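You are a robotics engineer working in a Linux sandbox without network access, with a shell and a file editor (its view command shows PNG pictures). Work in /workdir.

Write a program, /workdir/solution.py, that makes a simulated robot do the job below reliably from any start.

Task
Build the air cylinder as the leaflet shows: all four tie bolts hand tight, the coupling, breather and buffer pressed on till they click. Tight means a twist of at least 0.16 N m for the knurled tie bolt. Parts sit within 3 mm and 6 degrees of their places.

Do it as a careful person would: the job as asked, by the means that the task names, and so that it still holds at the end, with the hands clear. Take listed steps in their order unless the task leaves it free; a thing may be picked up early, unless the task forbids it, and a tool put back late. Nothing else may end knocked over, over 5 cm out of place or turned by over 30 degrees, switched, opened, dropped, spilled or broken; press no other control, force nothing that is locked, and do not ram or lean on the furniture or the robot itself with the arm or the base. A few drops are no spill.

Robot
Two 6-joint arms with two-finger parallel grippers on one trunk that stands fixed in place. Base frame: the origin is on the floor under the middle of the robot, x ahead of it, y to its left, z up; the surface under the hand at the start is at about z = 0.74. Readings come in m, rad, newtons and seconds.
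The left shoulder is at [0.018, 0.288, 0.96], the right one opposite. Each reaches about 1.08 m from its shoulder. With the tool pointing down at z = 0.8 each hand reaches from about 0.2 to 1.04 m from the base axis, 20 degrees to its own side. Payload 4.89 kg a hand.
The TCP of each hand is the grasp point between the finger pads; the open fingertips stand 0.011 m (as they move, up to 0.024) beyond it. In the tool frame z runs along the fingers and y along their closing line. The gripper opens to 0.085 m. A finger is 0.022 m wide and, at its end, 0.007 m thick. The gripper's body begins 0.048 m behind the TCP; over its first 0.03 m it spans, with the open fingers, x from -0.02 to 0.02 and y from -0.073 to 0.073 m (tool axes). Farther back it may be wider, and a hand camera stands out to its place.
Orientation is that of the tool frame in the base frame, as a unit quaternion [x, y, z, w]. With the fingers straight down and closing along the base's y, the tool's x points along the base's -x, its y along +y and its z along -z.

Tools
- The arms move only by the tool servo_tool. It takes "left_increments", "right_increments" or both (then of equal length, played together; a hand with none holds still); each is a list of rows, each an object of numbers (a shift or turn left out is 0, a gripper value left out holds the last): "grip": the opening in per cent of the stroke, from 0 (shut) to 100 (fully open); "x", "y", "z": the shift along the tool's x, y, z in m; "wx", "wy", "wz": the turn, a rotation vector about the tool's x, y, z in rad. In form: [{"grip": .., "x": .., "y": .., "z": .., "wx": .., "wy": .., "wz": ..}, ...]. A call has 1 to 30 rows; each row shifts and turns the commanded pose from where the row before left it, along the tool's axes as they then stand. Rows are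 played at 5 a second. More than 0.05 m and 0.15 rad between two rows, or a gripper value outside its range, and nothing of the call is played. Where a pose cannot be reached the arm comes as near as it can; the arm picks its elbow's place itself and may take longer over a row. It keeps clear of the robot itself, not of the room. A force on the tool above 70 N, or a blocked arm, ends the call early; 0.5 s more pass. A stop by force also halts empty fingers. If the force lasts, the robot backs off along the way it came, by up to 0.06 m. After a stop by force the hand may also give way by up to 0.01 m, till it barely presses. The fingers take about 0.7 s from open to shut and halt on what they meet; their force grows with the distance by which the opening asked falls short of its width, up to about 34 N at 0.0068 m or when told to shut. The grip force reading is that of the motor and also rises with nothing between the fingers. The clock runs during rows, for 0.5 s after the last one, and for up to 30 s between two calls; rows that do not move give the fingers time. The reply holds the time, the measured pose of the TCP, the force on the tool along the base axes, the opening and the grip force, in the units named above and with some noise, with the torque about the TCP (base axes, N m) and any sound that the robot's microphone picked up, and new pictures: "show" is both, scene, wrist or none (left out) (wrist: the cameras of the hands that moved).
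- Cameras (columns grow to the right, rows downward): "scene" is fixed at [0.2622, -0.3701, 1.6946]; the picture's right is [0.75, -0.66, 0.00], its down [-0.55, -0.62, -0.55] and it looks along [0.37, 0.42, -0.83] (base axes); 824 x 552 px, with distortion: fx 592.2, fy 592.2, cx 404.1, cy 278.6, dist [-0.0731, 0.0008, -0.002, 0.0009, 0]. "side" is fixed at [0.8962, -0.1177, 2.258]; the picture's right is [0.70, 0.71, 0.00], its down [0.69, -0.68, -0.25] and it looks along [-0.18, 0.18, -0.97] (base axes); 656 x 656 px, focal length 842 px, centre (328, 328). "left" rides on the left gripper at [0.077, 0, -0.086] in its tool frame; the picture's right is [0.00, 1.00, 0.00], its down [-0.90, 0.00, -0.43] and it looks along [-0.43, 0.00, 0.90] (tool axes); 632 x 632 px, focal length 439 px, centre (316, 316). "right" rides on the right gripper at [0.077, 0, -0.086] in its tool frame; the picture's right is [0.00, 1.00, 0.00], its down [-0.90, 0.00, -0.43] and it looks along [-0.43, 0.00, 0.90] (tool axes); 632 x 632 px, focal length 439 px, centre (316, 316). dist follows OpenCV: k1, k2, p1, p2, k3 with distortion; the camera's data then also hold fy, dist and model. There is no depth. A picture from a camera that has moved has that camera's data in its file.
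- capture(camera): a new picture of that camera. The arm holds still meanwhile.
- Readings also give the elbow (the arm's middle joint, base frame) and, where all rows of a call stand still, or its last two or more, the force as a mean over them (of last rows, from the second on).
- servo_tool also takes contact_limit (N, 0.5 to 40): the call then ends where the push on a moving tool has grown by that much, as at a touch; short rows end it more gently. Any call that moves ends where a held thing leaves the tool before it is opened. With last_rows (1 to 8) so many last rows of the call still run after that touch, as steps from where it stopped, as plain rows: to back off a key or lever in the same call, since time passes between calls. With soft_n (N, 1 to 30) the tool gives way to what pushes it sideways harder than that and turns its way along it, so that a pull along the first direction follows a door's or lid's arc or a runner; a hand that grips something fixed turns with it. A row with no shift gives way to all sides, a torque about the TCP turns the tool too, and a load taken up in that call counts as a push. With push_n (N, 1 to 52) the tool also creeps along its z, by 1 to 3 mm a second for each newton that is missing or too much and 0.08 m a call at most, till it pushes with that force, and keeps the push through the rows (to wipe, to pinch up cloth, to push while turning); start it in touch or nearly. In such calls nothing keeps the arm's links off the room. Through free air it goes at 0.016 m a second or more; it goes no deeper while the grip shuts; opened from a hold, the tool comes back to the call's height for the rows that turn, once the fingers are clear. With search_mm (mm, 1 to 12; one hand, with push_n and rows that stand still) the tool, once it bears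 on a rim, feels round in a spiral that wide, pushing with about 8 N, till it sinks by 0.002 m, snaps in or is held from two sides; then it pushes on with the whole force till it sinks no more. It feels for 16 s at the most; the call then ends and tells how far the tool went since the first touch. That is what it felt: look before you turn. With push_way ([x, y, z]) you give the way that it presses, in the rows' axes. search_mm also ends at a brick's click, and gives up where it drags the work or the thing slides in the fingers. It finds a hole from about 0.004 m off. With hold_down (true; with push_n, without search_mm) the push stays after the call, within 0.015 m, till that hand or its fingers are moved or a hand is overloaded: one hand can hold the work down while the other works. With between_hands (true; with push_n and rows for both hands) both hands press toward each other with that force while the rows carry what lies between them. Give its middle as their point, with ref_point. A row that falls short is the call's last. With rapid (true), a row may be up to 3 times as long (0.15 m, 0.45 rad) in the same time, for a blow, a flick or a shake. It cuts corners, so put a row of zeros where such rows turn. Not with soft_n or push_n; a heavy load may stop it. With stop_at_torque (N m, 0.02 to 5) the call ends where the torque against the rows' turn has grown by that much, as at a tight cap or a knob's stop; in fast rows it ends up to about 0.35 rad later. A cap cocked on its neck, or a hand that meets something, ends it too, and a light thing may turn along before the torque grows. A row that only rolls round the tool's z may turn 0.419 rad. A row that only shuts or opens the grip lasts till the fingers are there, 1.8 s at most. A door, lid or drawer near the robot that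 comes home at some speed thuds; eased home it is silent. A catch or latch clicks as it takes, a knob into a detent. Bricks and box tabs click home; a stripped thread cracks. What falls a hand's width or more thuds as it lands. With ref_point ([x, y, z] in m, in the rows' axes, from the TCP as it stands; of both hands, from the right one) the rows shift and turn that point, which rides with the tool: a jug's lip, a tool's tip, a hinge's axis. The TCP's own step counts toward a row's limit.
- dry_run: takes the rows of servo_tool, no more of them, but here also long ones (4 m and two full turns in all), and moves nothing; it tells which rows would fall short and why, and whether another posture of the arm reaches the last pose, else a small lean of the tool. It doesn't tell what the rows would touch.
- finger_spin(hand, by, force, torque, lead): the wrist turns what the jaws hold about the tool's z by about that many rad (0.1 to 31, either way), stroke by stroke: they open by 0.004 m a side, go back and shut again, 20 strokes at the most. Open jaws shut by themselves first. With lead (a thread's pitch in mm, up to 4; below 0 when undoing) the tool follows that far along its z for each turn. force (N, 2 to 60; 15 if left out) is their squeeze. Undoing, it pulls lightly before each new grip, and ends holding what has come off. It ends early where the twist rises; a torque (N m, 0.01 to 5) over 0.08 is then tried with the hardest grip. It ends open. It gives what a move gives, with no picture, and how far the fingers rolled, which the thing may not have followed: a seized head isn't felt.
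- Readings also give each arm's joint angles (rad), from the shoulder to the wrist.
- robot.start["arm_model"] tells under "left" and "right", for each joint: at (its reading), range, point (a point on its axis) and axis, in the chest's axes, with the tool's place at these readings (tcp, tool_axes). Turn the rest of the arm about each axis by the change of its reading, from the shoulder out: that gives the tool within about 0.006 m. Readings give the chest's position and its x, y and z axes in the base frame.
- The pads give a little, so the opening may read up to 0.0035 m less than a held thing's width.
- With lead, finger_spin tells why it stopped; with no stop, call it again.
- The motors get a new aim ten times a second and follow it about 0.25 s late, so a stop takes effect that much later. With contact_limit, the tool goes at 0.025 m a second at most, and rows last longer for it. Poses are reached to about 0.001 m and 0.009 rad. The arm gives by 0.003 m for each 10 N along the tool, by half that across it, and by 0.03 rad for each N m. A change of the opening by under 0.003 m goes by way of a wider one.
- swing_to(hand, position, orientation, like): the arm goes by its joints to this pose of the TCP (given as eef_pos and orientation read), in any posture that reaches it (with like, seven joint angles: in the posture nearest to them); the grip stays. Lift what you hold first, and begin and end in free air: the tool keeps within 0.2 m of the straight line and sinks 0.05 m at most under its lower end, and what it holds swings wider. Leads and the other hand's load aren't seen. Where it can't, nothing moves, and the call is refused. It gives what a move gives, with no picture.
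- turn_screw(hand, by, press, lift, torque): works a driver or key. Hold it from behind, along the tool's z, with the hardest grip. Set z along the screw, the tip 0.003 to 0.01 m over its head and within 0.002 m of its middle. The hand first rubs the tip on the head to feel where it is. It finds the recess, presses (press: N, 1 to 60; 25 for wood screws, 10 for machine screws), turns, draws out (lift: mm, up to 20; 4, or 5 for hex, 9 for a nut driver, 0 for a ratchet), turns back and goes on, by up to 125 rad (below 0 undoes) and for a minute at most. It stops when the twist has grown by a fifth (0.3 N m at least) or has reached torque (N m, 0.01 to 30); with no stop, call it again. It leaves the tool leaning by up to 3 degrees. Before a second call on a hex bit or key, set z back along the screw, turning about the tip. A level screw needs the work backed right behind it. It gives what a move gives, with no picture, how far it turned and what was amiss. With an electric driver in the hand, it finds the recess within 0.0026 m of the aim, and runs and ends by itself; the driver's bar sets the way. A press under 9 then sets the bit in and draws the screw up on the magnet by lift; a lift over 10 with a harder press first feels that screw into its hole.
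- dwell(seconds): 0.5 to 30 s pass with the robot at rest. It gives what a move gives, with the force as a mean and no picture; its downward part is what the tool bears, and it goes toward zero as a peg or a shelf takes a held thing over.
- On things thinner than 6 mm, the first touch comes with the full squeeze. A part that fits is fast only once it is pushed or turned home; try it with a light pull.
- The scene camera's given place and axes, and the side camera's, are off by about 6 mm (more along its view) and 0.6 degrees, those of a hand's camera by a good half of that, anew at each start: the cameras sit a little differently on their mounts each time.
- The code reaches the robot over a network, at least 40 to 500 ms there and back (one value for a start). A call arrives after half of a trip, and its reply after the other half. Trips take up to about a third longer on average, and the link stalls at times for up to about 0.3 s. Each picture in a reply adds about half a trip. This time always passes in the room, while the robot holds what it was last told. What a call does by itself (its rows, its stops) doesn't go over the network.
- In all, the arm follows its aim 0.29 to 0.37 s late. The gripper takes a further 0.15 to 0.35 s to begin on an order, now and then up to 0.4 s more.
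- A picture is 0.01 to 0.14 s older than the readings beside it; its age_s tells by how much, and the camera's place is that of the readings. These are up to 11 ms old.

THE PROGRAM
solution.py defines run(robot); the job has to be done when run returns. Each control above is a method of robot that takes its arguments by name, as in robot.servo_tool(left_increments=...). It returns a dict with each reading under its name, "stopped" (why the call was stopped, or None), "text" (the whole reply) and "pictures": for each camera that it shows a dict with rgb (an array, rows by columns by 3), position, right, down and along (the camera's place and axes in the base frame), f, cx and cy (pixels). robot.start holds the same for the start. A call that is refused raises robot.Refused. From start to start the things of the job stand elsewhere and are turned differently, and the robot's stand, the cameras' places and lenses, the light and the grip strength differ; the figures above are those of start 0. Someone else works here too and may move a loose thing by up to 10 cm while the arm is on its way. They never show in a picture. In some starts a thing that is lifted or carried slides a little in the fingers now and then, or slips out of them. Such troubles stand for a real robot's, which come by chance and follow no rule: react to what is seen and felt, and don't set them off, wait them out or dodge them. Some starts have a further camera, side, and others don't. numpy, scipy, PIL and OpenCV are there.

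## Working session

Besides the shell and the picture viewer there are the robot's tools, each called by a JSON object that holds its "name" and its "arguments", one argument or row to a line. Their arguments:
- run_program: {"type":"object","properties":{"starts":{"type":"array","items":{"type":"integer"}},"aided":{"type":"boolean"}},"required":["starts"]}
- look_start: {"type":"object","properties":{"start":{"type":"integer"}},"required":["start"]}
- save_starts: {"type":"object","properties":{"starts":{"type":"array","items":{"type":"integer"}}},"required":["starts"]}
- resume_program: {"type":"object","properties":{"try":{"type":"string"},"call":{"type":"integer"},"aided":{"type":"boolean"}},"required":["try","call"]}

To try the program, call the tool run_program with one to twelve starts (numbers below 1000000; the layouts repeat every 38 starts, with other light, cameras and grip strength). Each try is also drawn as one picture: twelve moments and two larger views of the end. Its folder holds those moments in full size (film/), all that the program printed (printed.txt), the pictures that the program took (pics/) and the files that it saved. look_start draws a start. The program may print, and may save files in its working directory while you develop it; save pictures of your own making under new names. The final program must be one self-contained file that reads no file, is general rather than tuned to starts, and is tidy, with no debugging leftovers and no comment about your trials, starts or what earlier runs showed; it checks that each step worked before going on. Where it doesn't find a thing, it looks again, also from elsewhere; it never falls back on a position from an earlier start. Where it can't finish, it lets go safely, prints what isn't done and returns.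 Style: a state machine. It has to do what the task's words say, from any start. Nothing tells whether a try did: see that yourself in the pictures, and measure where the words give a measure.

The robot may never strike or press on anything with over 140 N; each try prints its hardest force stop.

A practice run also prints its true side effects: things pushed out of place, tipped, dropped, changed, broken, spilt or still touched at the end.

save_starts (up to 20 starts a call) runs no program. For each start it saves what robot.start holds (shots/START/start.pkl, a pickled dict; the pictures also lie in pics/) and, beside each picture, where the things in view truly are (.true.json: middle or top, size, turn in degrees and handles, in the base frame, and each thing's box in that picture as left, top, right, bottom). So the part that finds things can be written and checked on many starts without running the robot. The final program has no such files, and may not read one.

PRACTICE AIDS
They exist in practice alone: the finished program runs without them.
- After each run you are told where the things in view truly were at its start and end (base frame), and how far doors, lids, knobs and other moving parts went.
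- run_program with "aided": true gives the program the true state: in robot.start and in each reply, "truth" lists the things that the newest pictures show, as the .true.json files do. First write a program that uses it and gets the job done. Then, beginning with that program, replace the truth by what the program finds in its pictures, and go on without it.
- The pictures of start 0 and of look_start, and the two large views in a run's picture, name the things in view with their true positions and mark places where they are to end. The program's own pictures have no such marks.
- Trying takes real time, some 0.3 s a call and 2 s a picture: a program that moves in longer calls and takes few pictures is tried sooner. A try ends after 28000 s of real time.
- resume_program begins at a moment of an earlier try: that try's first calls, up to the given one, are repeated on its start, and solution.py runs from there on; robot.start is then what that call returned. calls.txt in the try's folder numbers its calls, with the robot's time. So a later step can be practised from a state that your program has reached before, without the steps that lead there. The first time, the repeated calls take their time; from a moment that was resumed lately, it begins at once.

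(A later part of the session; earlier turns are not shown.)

```bash
cd /workdir && W=170 ./lg 033_start62 | awk '/TIGHTEN/{f=1} f' | head -260
```

```text
TIGHTEN breather #588 t=1366
 fit166 bolt 0.48 at [835.1 230.1 761.3] d [0.5 0.1 0 ] lean 0.0 
 #592 l cl6 [835.4 230.2 904.3 155.8 0.1 0 ] F [0 -0.1 -0.2] T0.01 gap 31.7
 #594 l {} [834.5 230.1 904.8 156.3 0.1 0 ] F [-2 -0.2 0.9] T0.00 gap 22.1
02 05 06 02 01 -03 03 02 03 03 01 00 00 03 04 00 08 13 18 26 fit167 bolt 0.51 at [774.8 170.1 761.3] d [-0.1 -0.2 0 ] lean 0.0 
 #621 l cl6 [774.6 170.7 904.3 150.8 -0 0 ] F [-0.2 0.3 0.7] T-0.01 gap 31.1
 #623 l {} [774.7 170.2 903.4 150.8 -0 0.1] F [-0.1 -0.8 0.3] T0.02 gap 22.2
07 08 04 05 09 08 08 10 12 10 13 16 20 16 21 26 fit168 bolt 0.48 at [835.3 170.1 761.3] d [0.6 -0.2 0 ] lean 0.0 
 #645 l cl6 [835.4 169.9 904.3 151.8 -0.3 0.2] F [-0.5 -0.4 -0.2] T0.02 gap 30.9
 #648 l {} [835.2 169.9 904.2 152.3 0.4 0.1] F [-0.5 -0.5 0.2] T-0.02 gap 22.0
-01 04 -01 05 01 01 01 01 01 01 00 03 03 05 06 13 17 12 19 31 fit169 bolt 0.45 at [775.2 229.9 761.3] d [0.3 -0.3 0 ] lean 0.0 
 #675 l cl6 [774.6 229.2 904.1 155 0 -0.1] F [0.4 -1.2 0.1] T0.00 gap 31.0
 #680 l {} [775 230.2 903.4 155.2 -0.2 0.3] F [0.7 1.3 0 ] T0.00 gap 21.3
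03 05 04 01 03 00 -02 07 01 -01 01 01 -04 09 10 17 24 27 fit170 bolt 0.49 at [835.2 229.9 761.3] d [0.1 -0.2 0 ] lean 0.0 
 #704 l cl6 [834.3 228.9 904.1 156 0.2 0 ] F [-0.4 0.3 -0.7] T-0.02 gap 30.8
 #706 l {} [835.3 229.9 903.9 156 0.2 0.2] F [-0.2 -0.3 0.2] T-0.04 gap 21.6
19 27 fit171 bolt 0.47 at [775.5 169.8 761.3] d [0.7 -0.3 0 ] lean 0.0 
 #714 l cl6 [775.4 170.1 903.4 151.2 -0 0 ] F [0.6 0 0.3] T0.02 gap 30.7
 #716 l {} [775.7 169.6 904.8 151.2 -0 -0.4] F [0.3 0.7 1.3] T0.01 gap 22.0
16 21 21 23 29 fit172 bolt 0.50 at [835.3 169.6 761.3] d [0 -0.4 0 ] lean 0.0 
 #727 l cl6 [834.7 170.1 903.9 152 -0.2 -0.1] F [-0.1 0.7 0.4] T-0.02 gap 31.0
 #732 l {} [835.1 169.8 904.6 151.9 0.3 0.2] F [1.3 1.9 -0.1] T0.03 gap 21.6
24 19 30 fit173 bolt 0.47 at [775.5 229.9 761.3] d [0.3 -0 0 ] lean 0.0 
 #741 l cl6 [774.7 230.3 904.6 155 0.2 -0.2] F [0.4 -0.1 0.7] T-0.03 gap 30.9
 #746 l {} [775.6 229.9 904.2 154.7 -0.1 0.2] F [0.1 0 0.1] T0.09 gap 21.5
27 INSPECT breather #749 t=1641
APPROACH breather #752 t=1652
 plan right 20 20 90 
GRASP breather #754 t=1660
 fit175 breather 0.46 at [850.6 -216.2 740 ] d [-0.7 -0.1 0 ] lean 0.0 
 #757 r cl5 [848.5 -216.8 783.1 19.8 20.1 0.2] F [0.3 -0.7 0.1] T0.01 gap 31.3
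 fit176 breather 0.47 at [851 -215.7 740 ] d [0.4 0.5 0 ] lean 0.0 
 #761 r {} [848.6 -215.8 783.3 20.3 20.2 0.3] F [-0 -0 0.2] T-0.02 gap 15.2
CARRY breather #762 t=1674
INSERT breather #764 t=1684
 fit178 head 0.64 at [804.1 199.5 844.9] d [-0.2 -0.5 0 ] lean 0.3 
 fit179 breather 0.38 at [772 201.2 882.8] d [0 0.8 1.3] lean 3.4 
 fit180 breather 0.37 at [772 200.6 882.4] d [0.1 0.2 0.9] lean 0.7 
 #773 r {'contact_limit': 5.0} [773.5 197.6 903.7 90.2 20.1 -0.1] F [-1.1 1.4 2.1] T0.02 gap 15.0
 fit182 head 0.58 at [803.9 199.5 844.9] d [-0.1 -0 0 ] lean 0.3 
 fit183 breather 0.40 at [773.2 200.2 868 ] d [-0 0.7 0.3] lean 2.8 
 fit184 breather 0.38 at [773.2 199.9 867.9] d [-0 0.4 0.1] lean 1.3 
 #778 r {'contact_limit': 6.5} [773.1 198.2 904 90.1 18.6 0.3] F [-0.8 0.9 2.5] T0.00 gap 15.0
 fit186 head 0.60 at [804.1 199.5 844.9] d [0 -0 0.] lean 0.3 
 fit187 breather 0.40 at [773.3 199.9 867.7] d [0.1 0.3 0.1] lean 1.3 
 fit188 breather 0.39 at [773.3 199.7 867.7] d [0.1 0.1 0 ] lean 0.4 
 #786 r {'contact_limit': 8.0} [773.1 198.4 903.8 90 18.6 0.7] F [0.9 1.4 3.7] T0.02 gap 15.0
 fit190 head 0.61 at [804 199.6 844.9] d [-0 0 0.] lean 0.3 
 fit191 breather 0.40 at [772.7 199.6 867.7] d [-0 0.2 0.3] lean 1.4 
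 fit192 breather 0.39 at [772.7 199.4 867.6] d [-0 -0 0.2] lean 0.7 
 #794 r {'contact_limit': 9.5} [772.8 198.6 903.8 90.1 18.2 0.2] F [0.4 1.2 4.6] T0.01 gap 15.0
!! TROUBLE Trouble('the breather does not go in')
RECOVER breather #795 t=1734
CARRY breather #798 t=1740
INSERT breather #799 t=1743
 fit194 head 0.65 at [804.2 199.6 844.9] d [0.1 0.1 0 ] lean 0.3 
 fit195 breather 0.40 at [773.3 200 880.5] d [-0 0.4 -0.4] lean 0.7 
 fit196 breather 0.40 at [773.3 199.9 880.5] d [-0 0.3 -0.3] lean 0.5 
 #804 r {'contact_limit': 5.0} [773.2 198.8 903.9 90.1 17.7 0.2] F [1 1.5 2.5] T-0.03 gap 15.0
 fit198 head 0.60 at [804.1 199.4 844.9] d [-0.1 -0.1 0 ] lean 0.3 
 fit199 breather 0.40 at [773.4 199.8 867.9] d [-0 0.2 0 ] lean 0.5 
 fit200 breather 0.39 at [773.4 199.7 867.9] d [0 0.1 0 ] lean 0.2 
 #812 r {'contact_limit': 6.5} [772.7 198.9 904 90.1 17.6 0.1] F [-0.1 1.5 2.6] T-0.03 gap 15.0
 fit202 head 0.59 at [804 199.3 844.9] d [-0 0 0.] lean 0.3 
 fit203 breather 0.39 at [772.7 199.7 868.1] d [-0 0.2 -0 ] lean 0.8 
 fit204 breather 0.39 at [772.7 199.6 868.1] d [-0 0.1 -0 ] lean 0.4 
 #820 r {'contact_limit': 8.0} [773.1 199.2 903.8 90.2 17.2 0.1] F [0 2.5 1.9] T0.00 gap 15.0
 fit206 head 0.64 at [804.2 199.5 844.9] d [0.1 0 0 ] lean 0.3 
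 fit207 breather 0.40 at [772.9 199.5 868 ] d [-0 -0.2 0.1] lean 0.2 
 fit208 breather 0.40 at [772.9 199.5 868 ] d [-0 -0.2 0.1] lean 0.4 
 #826 r {'contact_limit': 9.5} [773.4 198.9 903.8 90.1 17.7 0.2] F [0.5 2 3.2] T0.00 gap 15.0
!! TROUBLE Trouble('the breather does not go in')
RECOVER breather #827 t=1789
SET_DOWN breather #830 t=1796
 fit209 breather 0.52 at [856.1 -214.4 785.2] d [4.2 1.3 -5.8] lean 4.4 
 fit210 breather 0.35 at [851.5 -215.9 791 ] d [-0.4 -0.3 -0.1] lean 1.6 
 #838 r cl3 [841 -218.4 786.5 19.7 24.3 0.5] F [0.2 0.3 -0.1] T0.01 gap 15.0
INSPECT breather #841 t=1822
 cand breather 0.51 [846 -216 740.] L0 ; 0.11 [856 -237 749.] L92 ;
 untangle 0.51>0.51 [846 -216 740.] L0 
APPROACH breather #848 t=1843
 plan right 30 20 90 
GRASP breather #850 t=1861
 fit212 breather 0.48 at [845.8 -215.8 740 ] d [-0.2 0.2 0 ] lean 0.0 
 #853 r cl5 [839 -219 783.6 20 30.1 -0 ] F [-0.2 0.1 0.5] T0.00 gap 31.2
 fit213 breather 0.50 at [847 -215.5 740 ] d [1.3 0.3 0 ] lean 0.0 
 #859 r {} [840.9 -217.9 783.1 19.6 30.1 -0 ] F [-0.2 0.3 0.7] T-0.01 gap 15.1
CARRY breather #860 t=1877
INSERT breather #862 t=1886
 fit215 head 0.62 at [803.9 199.7 844.9] d [0.1 0.1 0 ] lean 0.3 
 fit216 breather 0.41 at [774.7 199.3 882.1] d [-0.4 -0 1 ] lean 2.4 
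 fit217 breather 0.40 at [774.7 199.4 881.7] d [-0.4 0 0.6] lean 0.8 
 #870 r {'contact_limit': 5.0} [772.3 194.1 903.3 90 30.1 -0.6] F [-0.3 0.9 1.9] T0.00 gap 15.1
RELEASE breather #870 t=1900
PRESS breather #872 t=1904
 #873 r {} [773.1 193.3 927 90.1 29.7 -0.5] F [-0.1 -0.2 -0.1] T0.01 gap 0.0
 #874 r cl3 [772.9 193.4 908.8 90.1 29.7 -0.5] F [-0.4 -0.7 -0.3] T-0.02 gap 0.0 heard: snap r6 CONTACT
VERIFY breather #875 t=1910
 fit219 breather 0.46 at [773.6 199.8 851.6] d [-0 -0.2 -0.4] lean 0.1 
INSPECT buffer #878 t=1914
APPROACH buffer #881 t=1924
 plan left 0 -30 -20 
GRASP buffer #883 t=1932
 fit222 buffer 0.67 at [660.8 129.6 740 ] d [0.2 -0.2 0 ] lean 0.0 
 #886 l cl5 [661.1 129.7 770.1 -30.1 -0.3 0.2] F [0.3 -0.1 0.3] T-0.01 gap 37.9
 fit223 buffer 0.53 at [660.9 129.6 740 ] d [0.1 -0 0 ] lean 0.0 
 #890 l {} [661.1 129.8 770.2 -30.1 -0 -0.4] F [-0 -0 -0.1] T-0.04 gap 22.0
CARRY buffer #891 t=1946
INSERT buffer #892 t=1952
 fit225 piston 0.53 at [805.1 200.3 776.2] d [-0.1 -0.3 0 ] lean 0.0 
 fit226 buffer 0.57 at [807.1 200.5 908.2] d [1.3 -0.5 -2.6] lean 3.1 
 fit227 buffer 0.56 at [805.8 201 911.1] d [0 -0 0.3] lean 0.3 
 #900 l {'contact_limit': 5.0} [805.4 199.6 914 -20.1 -0.2 0.1] F [0.5 -1.1 0.5] T0.03 gap 22.0 heard: snap
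PUSH_HOME buffer #900 t=1968
RELEASE buffer #900 t=1968
VERIFY buffer #902 t=1971
 fit229 buffer 0.65 at [805.2 200.5 883.6] d [0.5 0.5 -0.4] lean 0.1 
WITHDRAW #905 t=1976
REPORT #907 t=1984
```

```bash
cd /workdir && for s in 85 40 45 51 54 65 58 46 38 56 59; do echo "== $s"; W=150 ./lg 033_start$s | awk '/^INSERT breather/{f=1} /^INSPECT buffer/{f=0} f' | grep -v '^RELEASE\|^VERIFY\|{} \[' | sed "s/{'contact_limit': \([0-9.]*\)}/cl\1/" ; done | head -190
```

```text
== 85
INSERT breather #1017 t=2259
 fit184 base 0.66 at [905.2 -51.5 740 ] d [0 -1.6 0 ] lean 0.0 
 fit185 head 0.66 at [905.1 -51.6 844.9] d [-0.4 -0.1 0 ] lean 0.2 
 fit186 breather 0.39 at [874.4 -49 882.1] d [-0.3 1.2 1.1] lean 4.8 
 fit187 breather 0.37 at [874.6 -50.4 881.6] d [-0.2 -0.2 0.6] lean 0.4 
 #1025 r cl5.0 [873.5 -49.5 900.4 90.2 4.7 -0 ] F [0.1 0.2 0 ] T-0.03 gap 14.5
PRESS breather #1027 t=2278
 #1029 r cl3 [874.9 -49.9 907.5 90.2 4.7 0.2] F [1.2 0.4 0.2] T-0.02 gap 0.1 heard: snap
 fit189 breather 0.34 at [874.3 -50.6 852.9] d [-0.1 -0.3 0.9] lean 0.1 
== 40
INSERT breather #796 t=1756
 fit172 head 0.63 at [855.3 -100.5 844.7] d [0 0.4 0 ] lean 0.2 
 fit173 breather 0.44 at [824.3 -99.8 880.4] d [-0.2 1 0.1] lean 4.1 
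 fit174 breather 0.42 at [824.5 -100.4 880.1] d [-0.1 0.4 -0.2] lean 1.4 
 #804 r cl5.0 [824.4 -99.5 900.2 90.2 -1.5 0 ] F [-0.7 2.1 -1 ] T-0.01 gap 14.9
PRESS breather #806 t=1774
 #808 r cl3 [825.5 -99 907 90.2 -1.5 0 ] F [0 -0.6 1.3] T-0.02 gap 0.2 heard: snap r6 CONTACT
 fit176 breather 0.34 at [824.5 -100.1 852.6] d [0.6 0 0.6] lean 0.0 
== 45
INSERT breather #811 t=1774
 fit184 base 0.67 at [808.9 -0.3 740 ] d [3.6 -0 0 ] lean 0.0 
 fit185 head 0.57 at [808.5 -0.3 845 ] d [-0.5 0.2 0 ] lean 0.4 
 fit186 breather 0.35 at [773.5 3 883 ] d [-0 2.6 1.1] lean 7.7 
 fit187 breather 0.31 at [773.2 0.6 882.2] d [-0.3 0.2 0.3] lean 0.9 
 #820 r cl5.0 [777.7 2.1 900.6 79.7 4.2 -0 ] F [0.3 2.2 0.5] T0.02 gap 14.9
PRESS breather #822 t=1794
 #824 r cl3 [778 1.4 908.3 79.7 4.2 -0.1] F [-0.8 -0.9 1.8] T0.03 gap 0.2
 #825 r {'push_n': 8} [777.9 1.4 907 79.7 4.2 -0.1] F [-1.3 -0.6 6.6] T-0.01 gap 0.2 heard: snap
 fit189 breather 0.29 at [777.7 2 852.4] d [-0.2 0.4 0.4] lean 0.1 
== 51
INSERT breather #862 t=1896
 fit195 head 0.63 at [805.7 201.1 845 ] d [-0 0.2 0 ] lean 0.3 
 fit196 breather 0.33 at [774.3 196.6 883 ] d [-0.3 -2.2 1.1] lean 7.8 
 fit197 breather 0.27 at [774.3 197.9 881.4] d [-0.3 -0.9 -0.5] lean 1.5 
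 #867 l cl5.0 [774.8 201.3 904.1 -89.7 9.1 -0.2] F [-1.1 -1.1 0.7] T-0.02 gap 14.7 r3 CONTACT
 fit199 head 0.62 at [805.9 201.1 845 ] d [-0.1 0 0 ] lean 0.3 
 fit200 breather 0.30 at [775 199.7 869.3] d [-0 -1.4 1.9] lean 6.8 
 fit201 breather 0.26 at [775.3 201.3 868.8] d [0.2 0.2 1.3] lean 0.1 
 #874 l cl6.5 [775.3 201.3 904.4 -90 8.8 -0.5] F [-1.6 0.3 4.9] T0.02 gap 14.7
 fit203 head 0.61 at [805.5 201 845 ] d [-0 -0.1 0 ] lean 0.3 
 fit204 breather 0.30 at [774.4 198.2 868 ] d [-0.1 -1.3 0.6] lean 6.2 
 fit205 breather 0.26 at [774.5 199.1 867.5] d [-0.1 -0.4 0.1] lean 1.2 
 #882 l cl8.0 [774.9 199.8 901.9 -89.7 7.5 -0.5] F [0.5 -1.3 0.3] T0.02 gap 14.7
PRESS breather #884 t=1934
 #886 l cl3 [775.2 200.2 908.6 -89.7 7.5 -0.5] F [0.7 -0.4 1.4] T-0.01 gap 0.1
 #887 l {'push_n': 8} [775.2 200 907.4 -89.7 7.5 -0.4] F [-1 0.3 7.1] T0.02 gap 0.1 heard: snap
 fit207 breather 0.33 at [775.2 200.6 852 ] d [-0 0.4 0 ] lean 0.1 
== 54
INSERT breather #821 t=1790
 fit190 base 0.62 at [805.4 50.4 740 ] d [1.4 0.7 0 ] lean 0.0 
 fit191 head 0.54 at [805.5 50.4 844.7] d [0.8 0.3 0 ] lean 0.6 
 fit192 breather 0.33 at [772.7 49.4 881.8] d [0.2 0.5 0.5] lean 3.0 
 fit193 breather 0.31 at [772.8 49 881.5] d [0.2 0.1 0.2] lean 1.5 
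 #830 r cl5.0 [774.6 51 899.1 80.1 3.7 0.1] F [-1.2 1.5 0.4] T0.03 gap 14.7
PRESS breather #832 t=1810
 #834 r cl3 [774.5 50.9 907.1 80.1 3.6 -0 ] F [-0.4 0.1 0.8] T0.02 gap 0.0 heard: snap
 fit195 breather 0.23 at [775.2 50.6 853.1] d [0.8 -0.2 1.1] lean 0.2 
== 65
INSERT breather #946 t=2008
 fit192 head 0.56 at [854.1 49.8 845.5] d [-0.5 -0.2 0 ] lean 0.7 
 fit193 breather 0.35 at [822.7 48.2 884.1] d [-1.2 -1.8 1.3] lean 2.9 
 fit194 breather 0.34 at [822.8 48.6 883.7] d [-1.1 -1.5 1 ] lean 1.9 
 #954 r cl5.0 [820.2 44.4 901 59.9 31.3 -0.2] F [0.3 0.2 0 ] T0.01 gap 14.8
PRESS breather #956 t=2024
 #958 r cl3 [820 44.2 908.9 59.9 31.3 -0.2] F [-0.1 0.7 0.2] T-0.04 gap 0.0 heard: snap r6 CONTACT
 fit196 breather 0.27 at [823.4 50 852.7] d [-0.2 0.1 0.7] lean 0.2 
== 58
INSERT breather #945 t=2047
 fit198 head 0.64 at [805.1 -99.3 845.1] d [-0.3 0.1 0 ] lean 0.4 
 fit199 breather 0.45 at [773.1 -100.1 881 ] d [-0.1 0.1 -0.5] lean 1.4 
 fit200 breather 0.45 at [773.1 -100.3 881 ] d [-0.1 -0.1 -0.5] lean 1.0 
 #952 r cl5.0 [774.2 -98.7 899.3 79.9 4.2 0 ] F [-0.2 0.7 0 ] T0.00 gap 14.9
PRESS breather #954 t=2064
 #956 r cl3 [774.9 -100.2 907.3 80.1 4.2 0 ] F [0 0.7 0.7] T-0.01 gap 0.1 heard: snap
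 fit202 breather 0.35 at [774.5 -99.3 852.1] d [-0.3 0.1 0.1] lean 0.1 
== 46
INSERT breather #756 t=1666
 fit162 head 0.61 at [805.4 -1.2 845 ] d [0.1 0.1 0 ] lean 0.3 
 fit163 breather 0.33 at [774.4 -1 882 ] d [-0.4 -1.2 0.9] lean 3.8 
 fit164 breather 0.31 at [774.8 0.1 881.7] d [0.1 -0.1 0.6] lean 0.4 
 #762 l cl5.0 [775 -1.5 899.2 -89.8 -0.1 0.1] F [0.3 -1.1 0.6] T-0.01 gap 14.8
PRESS breather #764 t=1682
 #766 l cl3 [774.3 -1 907.8 -89.8 -0.1 0.1] F [0.2 -0.3 1.6] T0.00 gap 0.1
 #767 l {'push_n': 8} [774.2 -1.1 906.9 -89.8 -0.1 0.2] F [-1 0.4 6.8] T0.03 gap 0.1 heard: snap
 fit166 breather 0.34 at [774.4 -1.3 852.1] d [0.1 -0.4 0.1] lean 0.1 
== 38
INSERT breather #834 t=1966
 fit202 head 0.70 at [804.1 50 845.1] d [0.2 0.1 0 ] lean 0.2 
 fit203 breather 0.47 at [769.8 49.7 885.3] d [-0.3 1.1 1.2] lean 4.0 
 fit204 breather 0.43 at [770.1 49.2 884.6] d [-0.1 0.7 0.4] lean 1.7 
 #841 r cl5.0 [773 51 900.7 80.1 -1.4 -0.2] F [-0.3 2.5 0.8] T-0.03 gap 14.5
PRESS breather #843 t=1984
 #845 r cl3 [773.3 50.6 908 80.1 -1.1 -0.1] F [0.1 0.2 2.5] T0.01 gap 0.2
 #846 r {'push_n': 8} [773.1 50.4 906.8 80.1 -1.2 -0.2] F [-0.7 -0.3 6.7] T0.00 gap 0.2 heard: snap
 fit206 breather 0.34 at [773.4 50 852.8] d [0.1 -0.1 0.8] lean 0.2 
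== 56
INSERT breather #1003 t=2244
 fit259 head 0.61 at [804.8 99.7 844.6] d [-0.2 0.5 0 ] lean 0.4 
 fit260 breather 0.30 at [776 97.7 880.3] d [0 -0.1 0.8] lean 1.2 
 fit261 breather 0.30 at [776 97.8 879.9] d [0 -0 0.4] lean 0.4 
 #1011 l cl5.0 [773.5 98.1 899.7 -89.8 -0.7 0.1] F [-0.3 0.1 0.3] T-0.01 gap 14.7
PRESS breather #1013 t=2261
 #1015 l cl3 [773.4 99.4 907 -89.9 -0.4 0.4] F [0.3 -0.6 1.4] T0.00 gap 0.0 heard: snap r6 CONTACT
 fit263 breather 0.33 at [773.9 99.4 851.9] d [0 -0.3 -0.1] lean 0.0 
== 59
INSERT breather #871 t=1897
 fit182 head 0.59 at [855.2 -49.8 844.8] d [-0.1 0.7 0 ] lean 0.4 
 fit183 breather 0.35 at [823.5 -50.9 881.3] d [-0.1 -0.1 0.6] lean 1.7 
 fit184 breather 0.34 at [823.5 -51.1 881 ] d [-0.1 -0.3 0.3] lean 0.5 
 #878 r cl5.0 [824.6 -48.8 900.3 79.9 4 0.4] F [-0.2 -0.6 1 ] T0.02 gap 14.9
PRESS breather #880 t=1914
 #882 r cl3 [824.9 -48.6 907.3 79.9 4.5 0.2] F [0.3 0.6 1.2] T-0.02 gap 0.1 heard: snap
 fit186 breather 0.26 at [824.5 -49.7 852.6] d [0 0.1 0.6] lean 0.2 
```

```bash
cd /workdir && W=150 ./lg 033_start59 | awk '/^INSPECT bush/{f=1} /^INSPECT bolt/{f=0} f' | sed "s/{'contact_limit': \([0-9.]*\)}/cl\1/" | head -70; for s in 85 40 45 51 54 62 65 58 46 38 56 59; do echo "== $s"; W=400 ./lg 033_start$s | awk '/^TIGHTEN/{f=1} f{print} /INSPECT breather/{f=0}' | grep -o '^[-0-9][-0-9 ]*' | awk '{n=NF; s=""; for(i=(n>5?n-4:1);i<=n;i++) s=s" "$i; printf "[%s] ", s} END{print ""}'; done
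```

```text
INSPECT bush #264 t=648
APPROACH bush #267 t=659
 plan right 0 -40 20 
GRASP bush #269 t=665
 fit82 bush 0.61 at [892 -497.7 740 ] d [-0.1 0.3 0 ] lean 0.0 
 #272 r cl5 [892.5 -498.5 774.2 -40 -0.2 -0.1] F [0.2 -0.3 0.1] T0.03 gap 40.5
 fit83 bush 0.63 at [892.1 -497.9 740 ] d [0.1 -0.2 0 ] lean 0.0 
 #279 r {} [893 -498 774.8 -40 0.3 -0 ] F [0 -0 0.1] T-0.04 gap 24.9
CARRY bush #280 t=682
INSERT bush #282 t=693
 fit85 piston 0.27 at [855.4 -50.8 776.2] d [0.3 0.1 0 ] lean 0.2 
 fit86 bush 0.48 at [855 -50.1 911 ] d [-0.5 -0.1 0.1] lean 1.0 
 fit87 bush 0.47 at [855.1 -50 911 ] d [-0.4 -0.1 0.1] lean 0.7 
 #290 r cl5.0 [856.5 -51.6 909.7 20.2 1.2 -0.4] F [-0.7 0.7 0.3] T-0.01 gap 24.9 r9 CONTACT
 fit89 piston 0.08 at [855.5 -50.9 776.2] d [0.1 -0 0 ] lean 0.2 
 fit90 bush 0.49 at [855.5 -50.7 898.3] d [0 0 -0.2] lean 0.6 
 fit91 bush 0.49 at [855.5 -50.7 898.3] d [0 0 -0.1] lean 0.5 
 #298 r cl6.5 [856.8 -50.8 909.8 19.7 1.6 -0 ] F [-0.8 0.2 0.6] T-0.03 gap 24.9 r9 CONTACT
 fit93 piston 0.02 at [855.5 -50.8 776.2] d [0.1 -0.1 0 ] lean 0.2 
 fit94 bush 0.47 at [854.9 -50.6 897.5] d [-0.4 -0.1 0.3] lean 0.8 
 fit95 bush 0.47 at [855 -50.6 897.5] d [-0.3 -0.1 0.2] lean 0.7 
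 #303 r cl8.0 [856.3 -50.9 909.4 19.6 1.7 -0.2] F [0.4 0.1 0.1] T-0.03 gap 24.9 r9 CONTACT
 fit97 piston 0.02 at [855.6 -51.1 776.2] d [0.1 -0.1 0 ] lean 0.2 
 fit98 bush 0.48 at [854.9 -51 897.8] d [0.3 0.1 -0.1] lean 0.1 
 fit99 bush 0.48 at [854.9 -51 897.9] d [0.2 0 -0.1] lean 0.1 
 #311 r cl9.5 [856.6 -50.9 909.4 19.6 1.3 -0.5] F [-0.4 -0.5 0.3] T0.04 gap 24.9 r9 CONTACT
!! TROUBLE Trouble('the bush does not go in')
RECOVER bush #312 t=748
CARRY bush #315 t=755
INSERT bush #316 t=758
 fit101 piston 0.31 at [855.9 -50.7 776.2] d [0.2 0.4 0 ] lean 0.2 
 fit102 bush 0.47 at [855.5 -51.7 912.1] d [-0.2 -0.1 0.3] lean 0.5 
 fit103 bush 0.48 at [855.5 -51.7 912 ] d [-0.2 -0.1 0.2] lean 0.3 
 #322 r cl5.0 [855.2 -50.8 900.2 20.1 1.3 0.2] F [0 0.2 0.3] T0.00 gap 24.9
RELEASE bush #322 t=772
VERIFY bush #324 t=775
 fit105 bush 0.34 at [855.9 -49.5 863.5] d [0.9 0.4 0.5] lean 0.2 
== 85
[ 00 02 -03 -01 04] [ 06 21 18 13 28] [ 01 04 -02 04 02] [ 00 01 04 -02 02] [ 14 13 14 17 24] [ 19 40] [ 00 04 04 14 19] [ 15 23 21 25 27] [ 17 26] [ 26] [ 22 34] [ 29] 
== 40
[ 00 05 03 00 14] [ 24 15 23 24 19] [ 14 18 22 16 29] [ 13 24 21 14 29] [ 27] [ 26] [ 23 39] [ 30] [ 27] 
== 45
[ 10 08 19 25 30] [ 13 16 23 18 26] [ 14 15 24 23 35] [ 06 12 16 24 29] [ 37] [ 07 05 13 26] [ 40] [ 31] 
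== 51
[ 04 09 13 25 27] [ 18 13 21 22 27] [ 01 06 06 17 26] [ 03 07 16 21 30] [ 28] [ 15 22 29] [ 30] [ 40] 
== 54
[ 15 20 22 19 31] [ 19 17 17 21 24] [ 07 08 16 20 27] [ 01 08 16 21 27] [ 36] [ 12 18 27] [ 40] [ 25 30] 
== 62
[ 00 08 13 18 26] [ 16 20 16 21 26] [ 13 17 12 19 31] [ 09 10 17 24 27] [ 19 27] [ 16 21 21 23 29] [ 24 19 30] [ 27] 
== 65
[ 20 19 19 19 18] [ 21 20 14 23 33] [ 06 -01 03 02 03] [ 12 16 17 12 21] [ 20 28] [ 18 13 21 16 18] [ 04 05 07 17 27] [ 18 17 17 17 24] [ 22 19 15 19 17] 
== 58
[ 20 20 19 16 30] [ 13 20 19 19 26] [ 20 23 20 18 23] [ 12 16 21 22 26] [ 18 15 26] [ 18 17 24 28] [ 20 23 11 22 26] [ 13 23 24 17 23] 
== 46
[ 03 10 13 15 31] [ 11 20 18 16 35] [ 02 06 08 14 27] [ 02 06 09 17 27] [ 33] [ 27] [ 35] [ 36] 
== 38
[ 02 05 11 17 27] [ 11 17 20 24 27] [ 06 16 22 17 30] [ 07 -01 12 21 26] [ 16 28] [ 08 24 24 26] [ 38] [ 19 34] 
== 56
[ 17 21 25 23 17] [ 16 23 20 21 18] [ 02 06 08 13 26] [ 08 19 17 19 27] [ 20 27] [ 20 23 21 28] [ 31] [ 19 21 25 19 18] 
== 59
[ 04 -03 03 03 05] [ 05 10 17 13 26] [ 23 18 19 25 23] [ 22 25 20 25 35] [ 07 08 12 24 27] [ 29] [ 17 27] [ 12 27] [ 18 23 33] 
```

```bash
cd /workdir && for s in 85 40 45 51 54 62 65 58 46 38 56 59; do echo -n "== $s: "; W=400 ./lg 033_start$s | awk '/^[A-Z_]+ /{if(k!=""&&n>g) printf "%s:%d ",k,n; k=""; n=0} /^INSERT/{k=$2; g=(k=="head"||k=="bolt")?2:1} /contact_limit.: [0-9]*\./{n++} END{print ""}'; done
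```

```text
== 85: 
== 40: 
== 45: bush:2 bolt:4 
== 51: breather:3 
== 54: 
== 62: breather:4 breather:4 
== 65: 
== 58: piston:2 
== 46: 
== 38: bolt:3 
== 56: 
== 59: bush:4 
```

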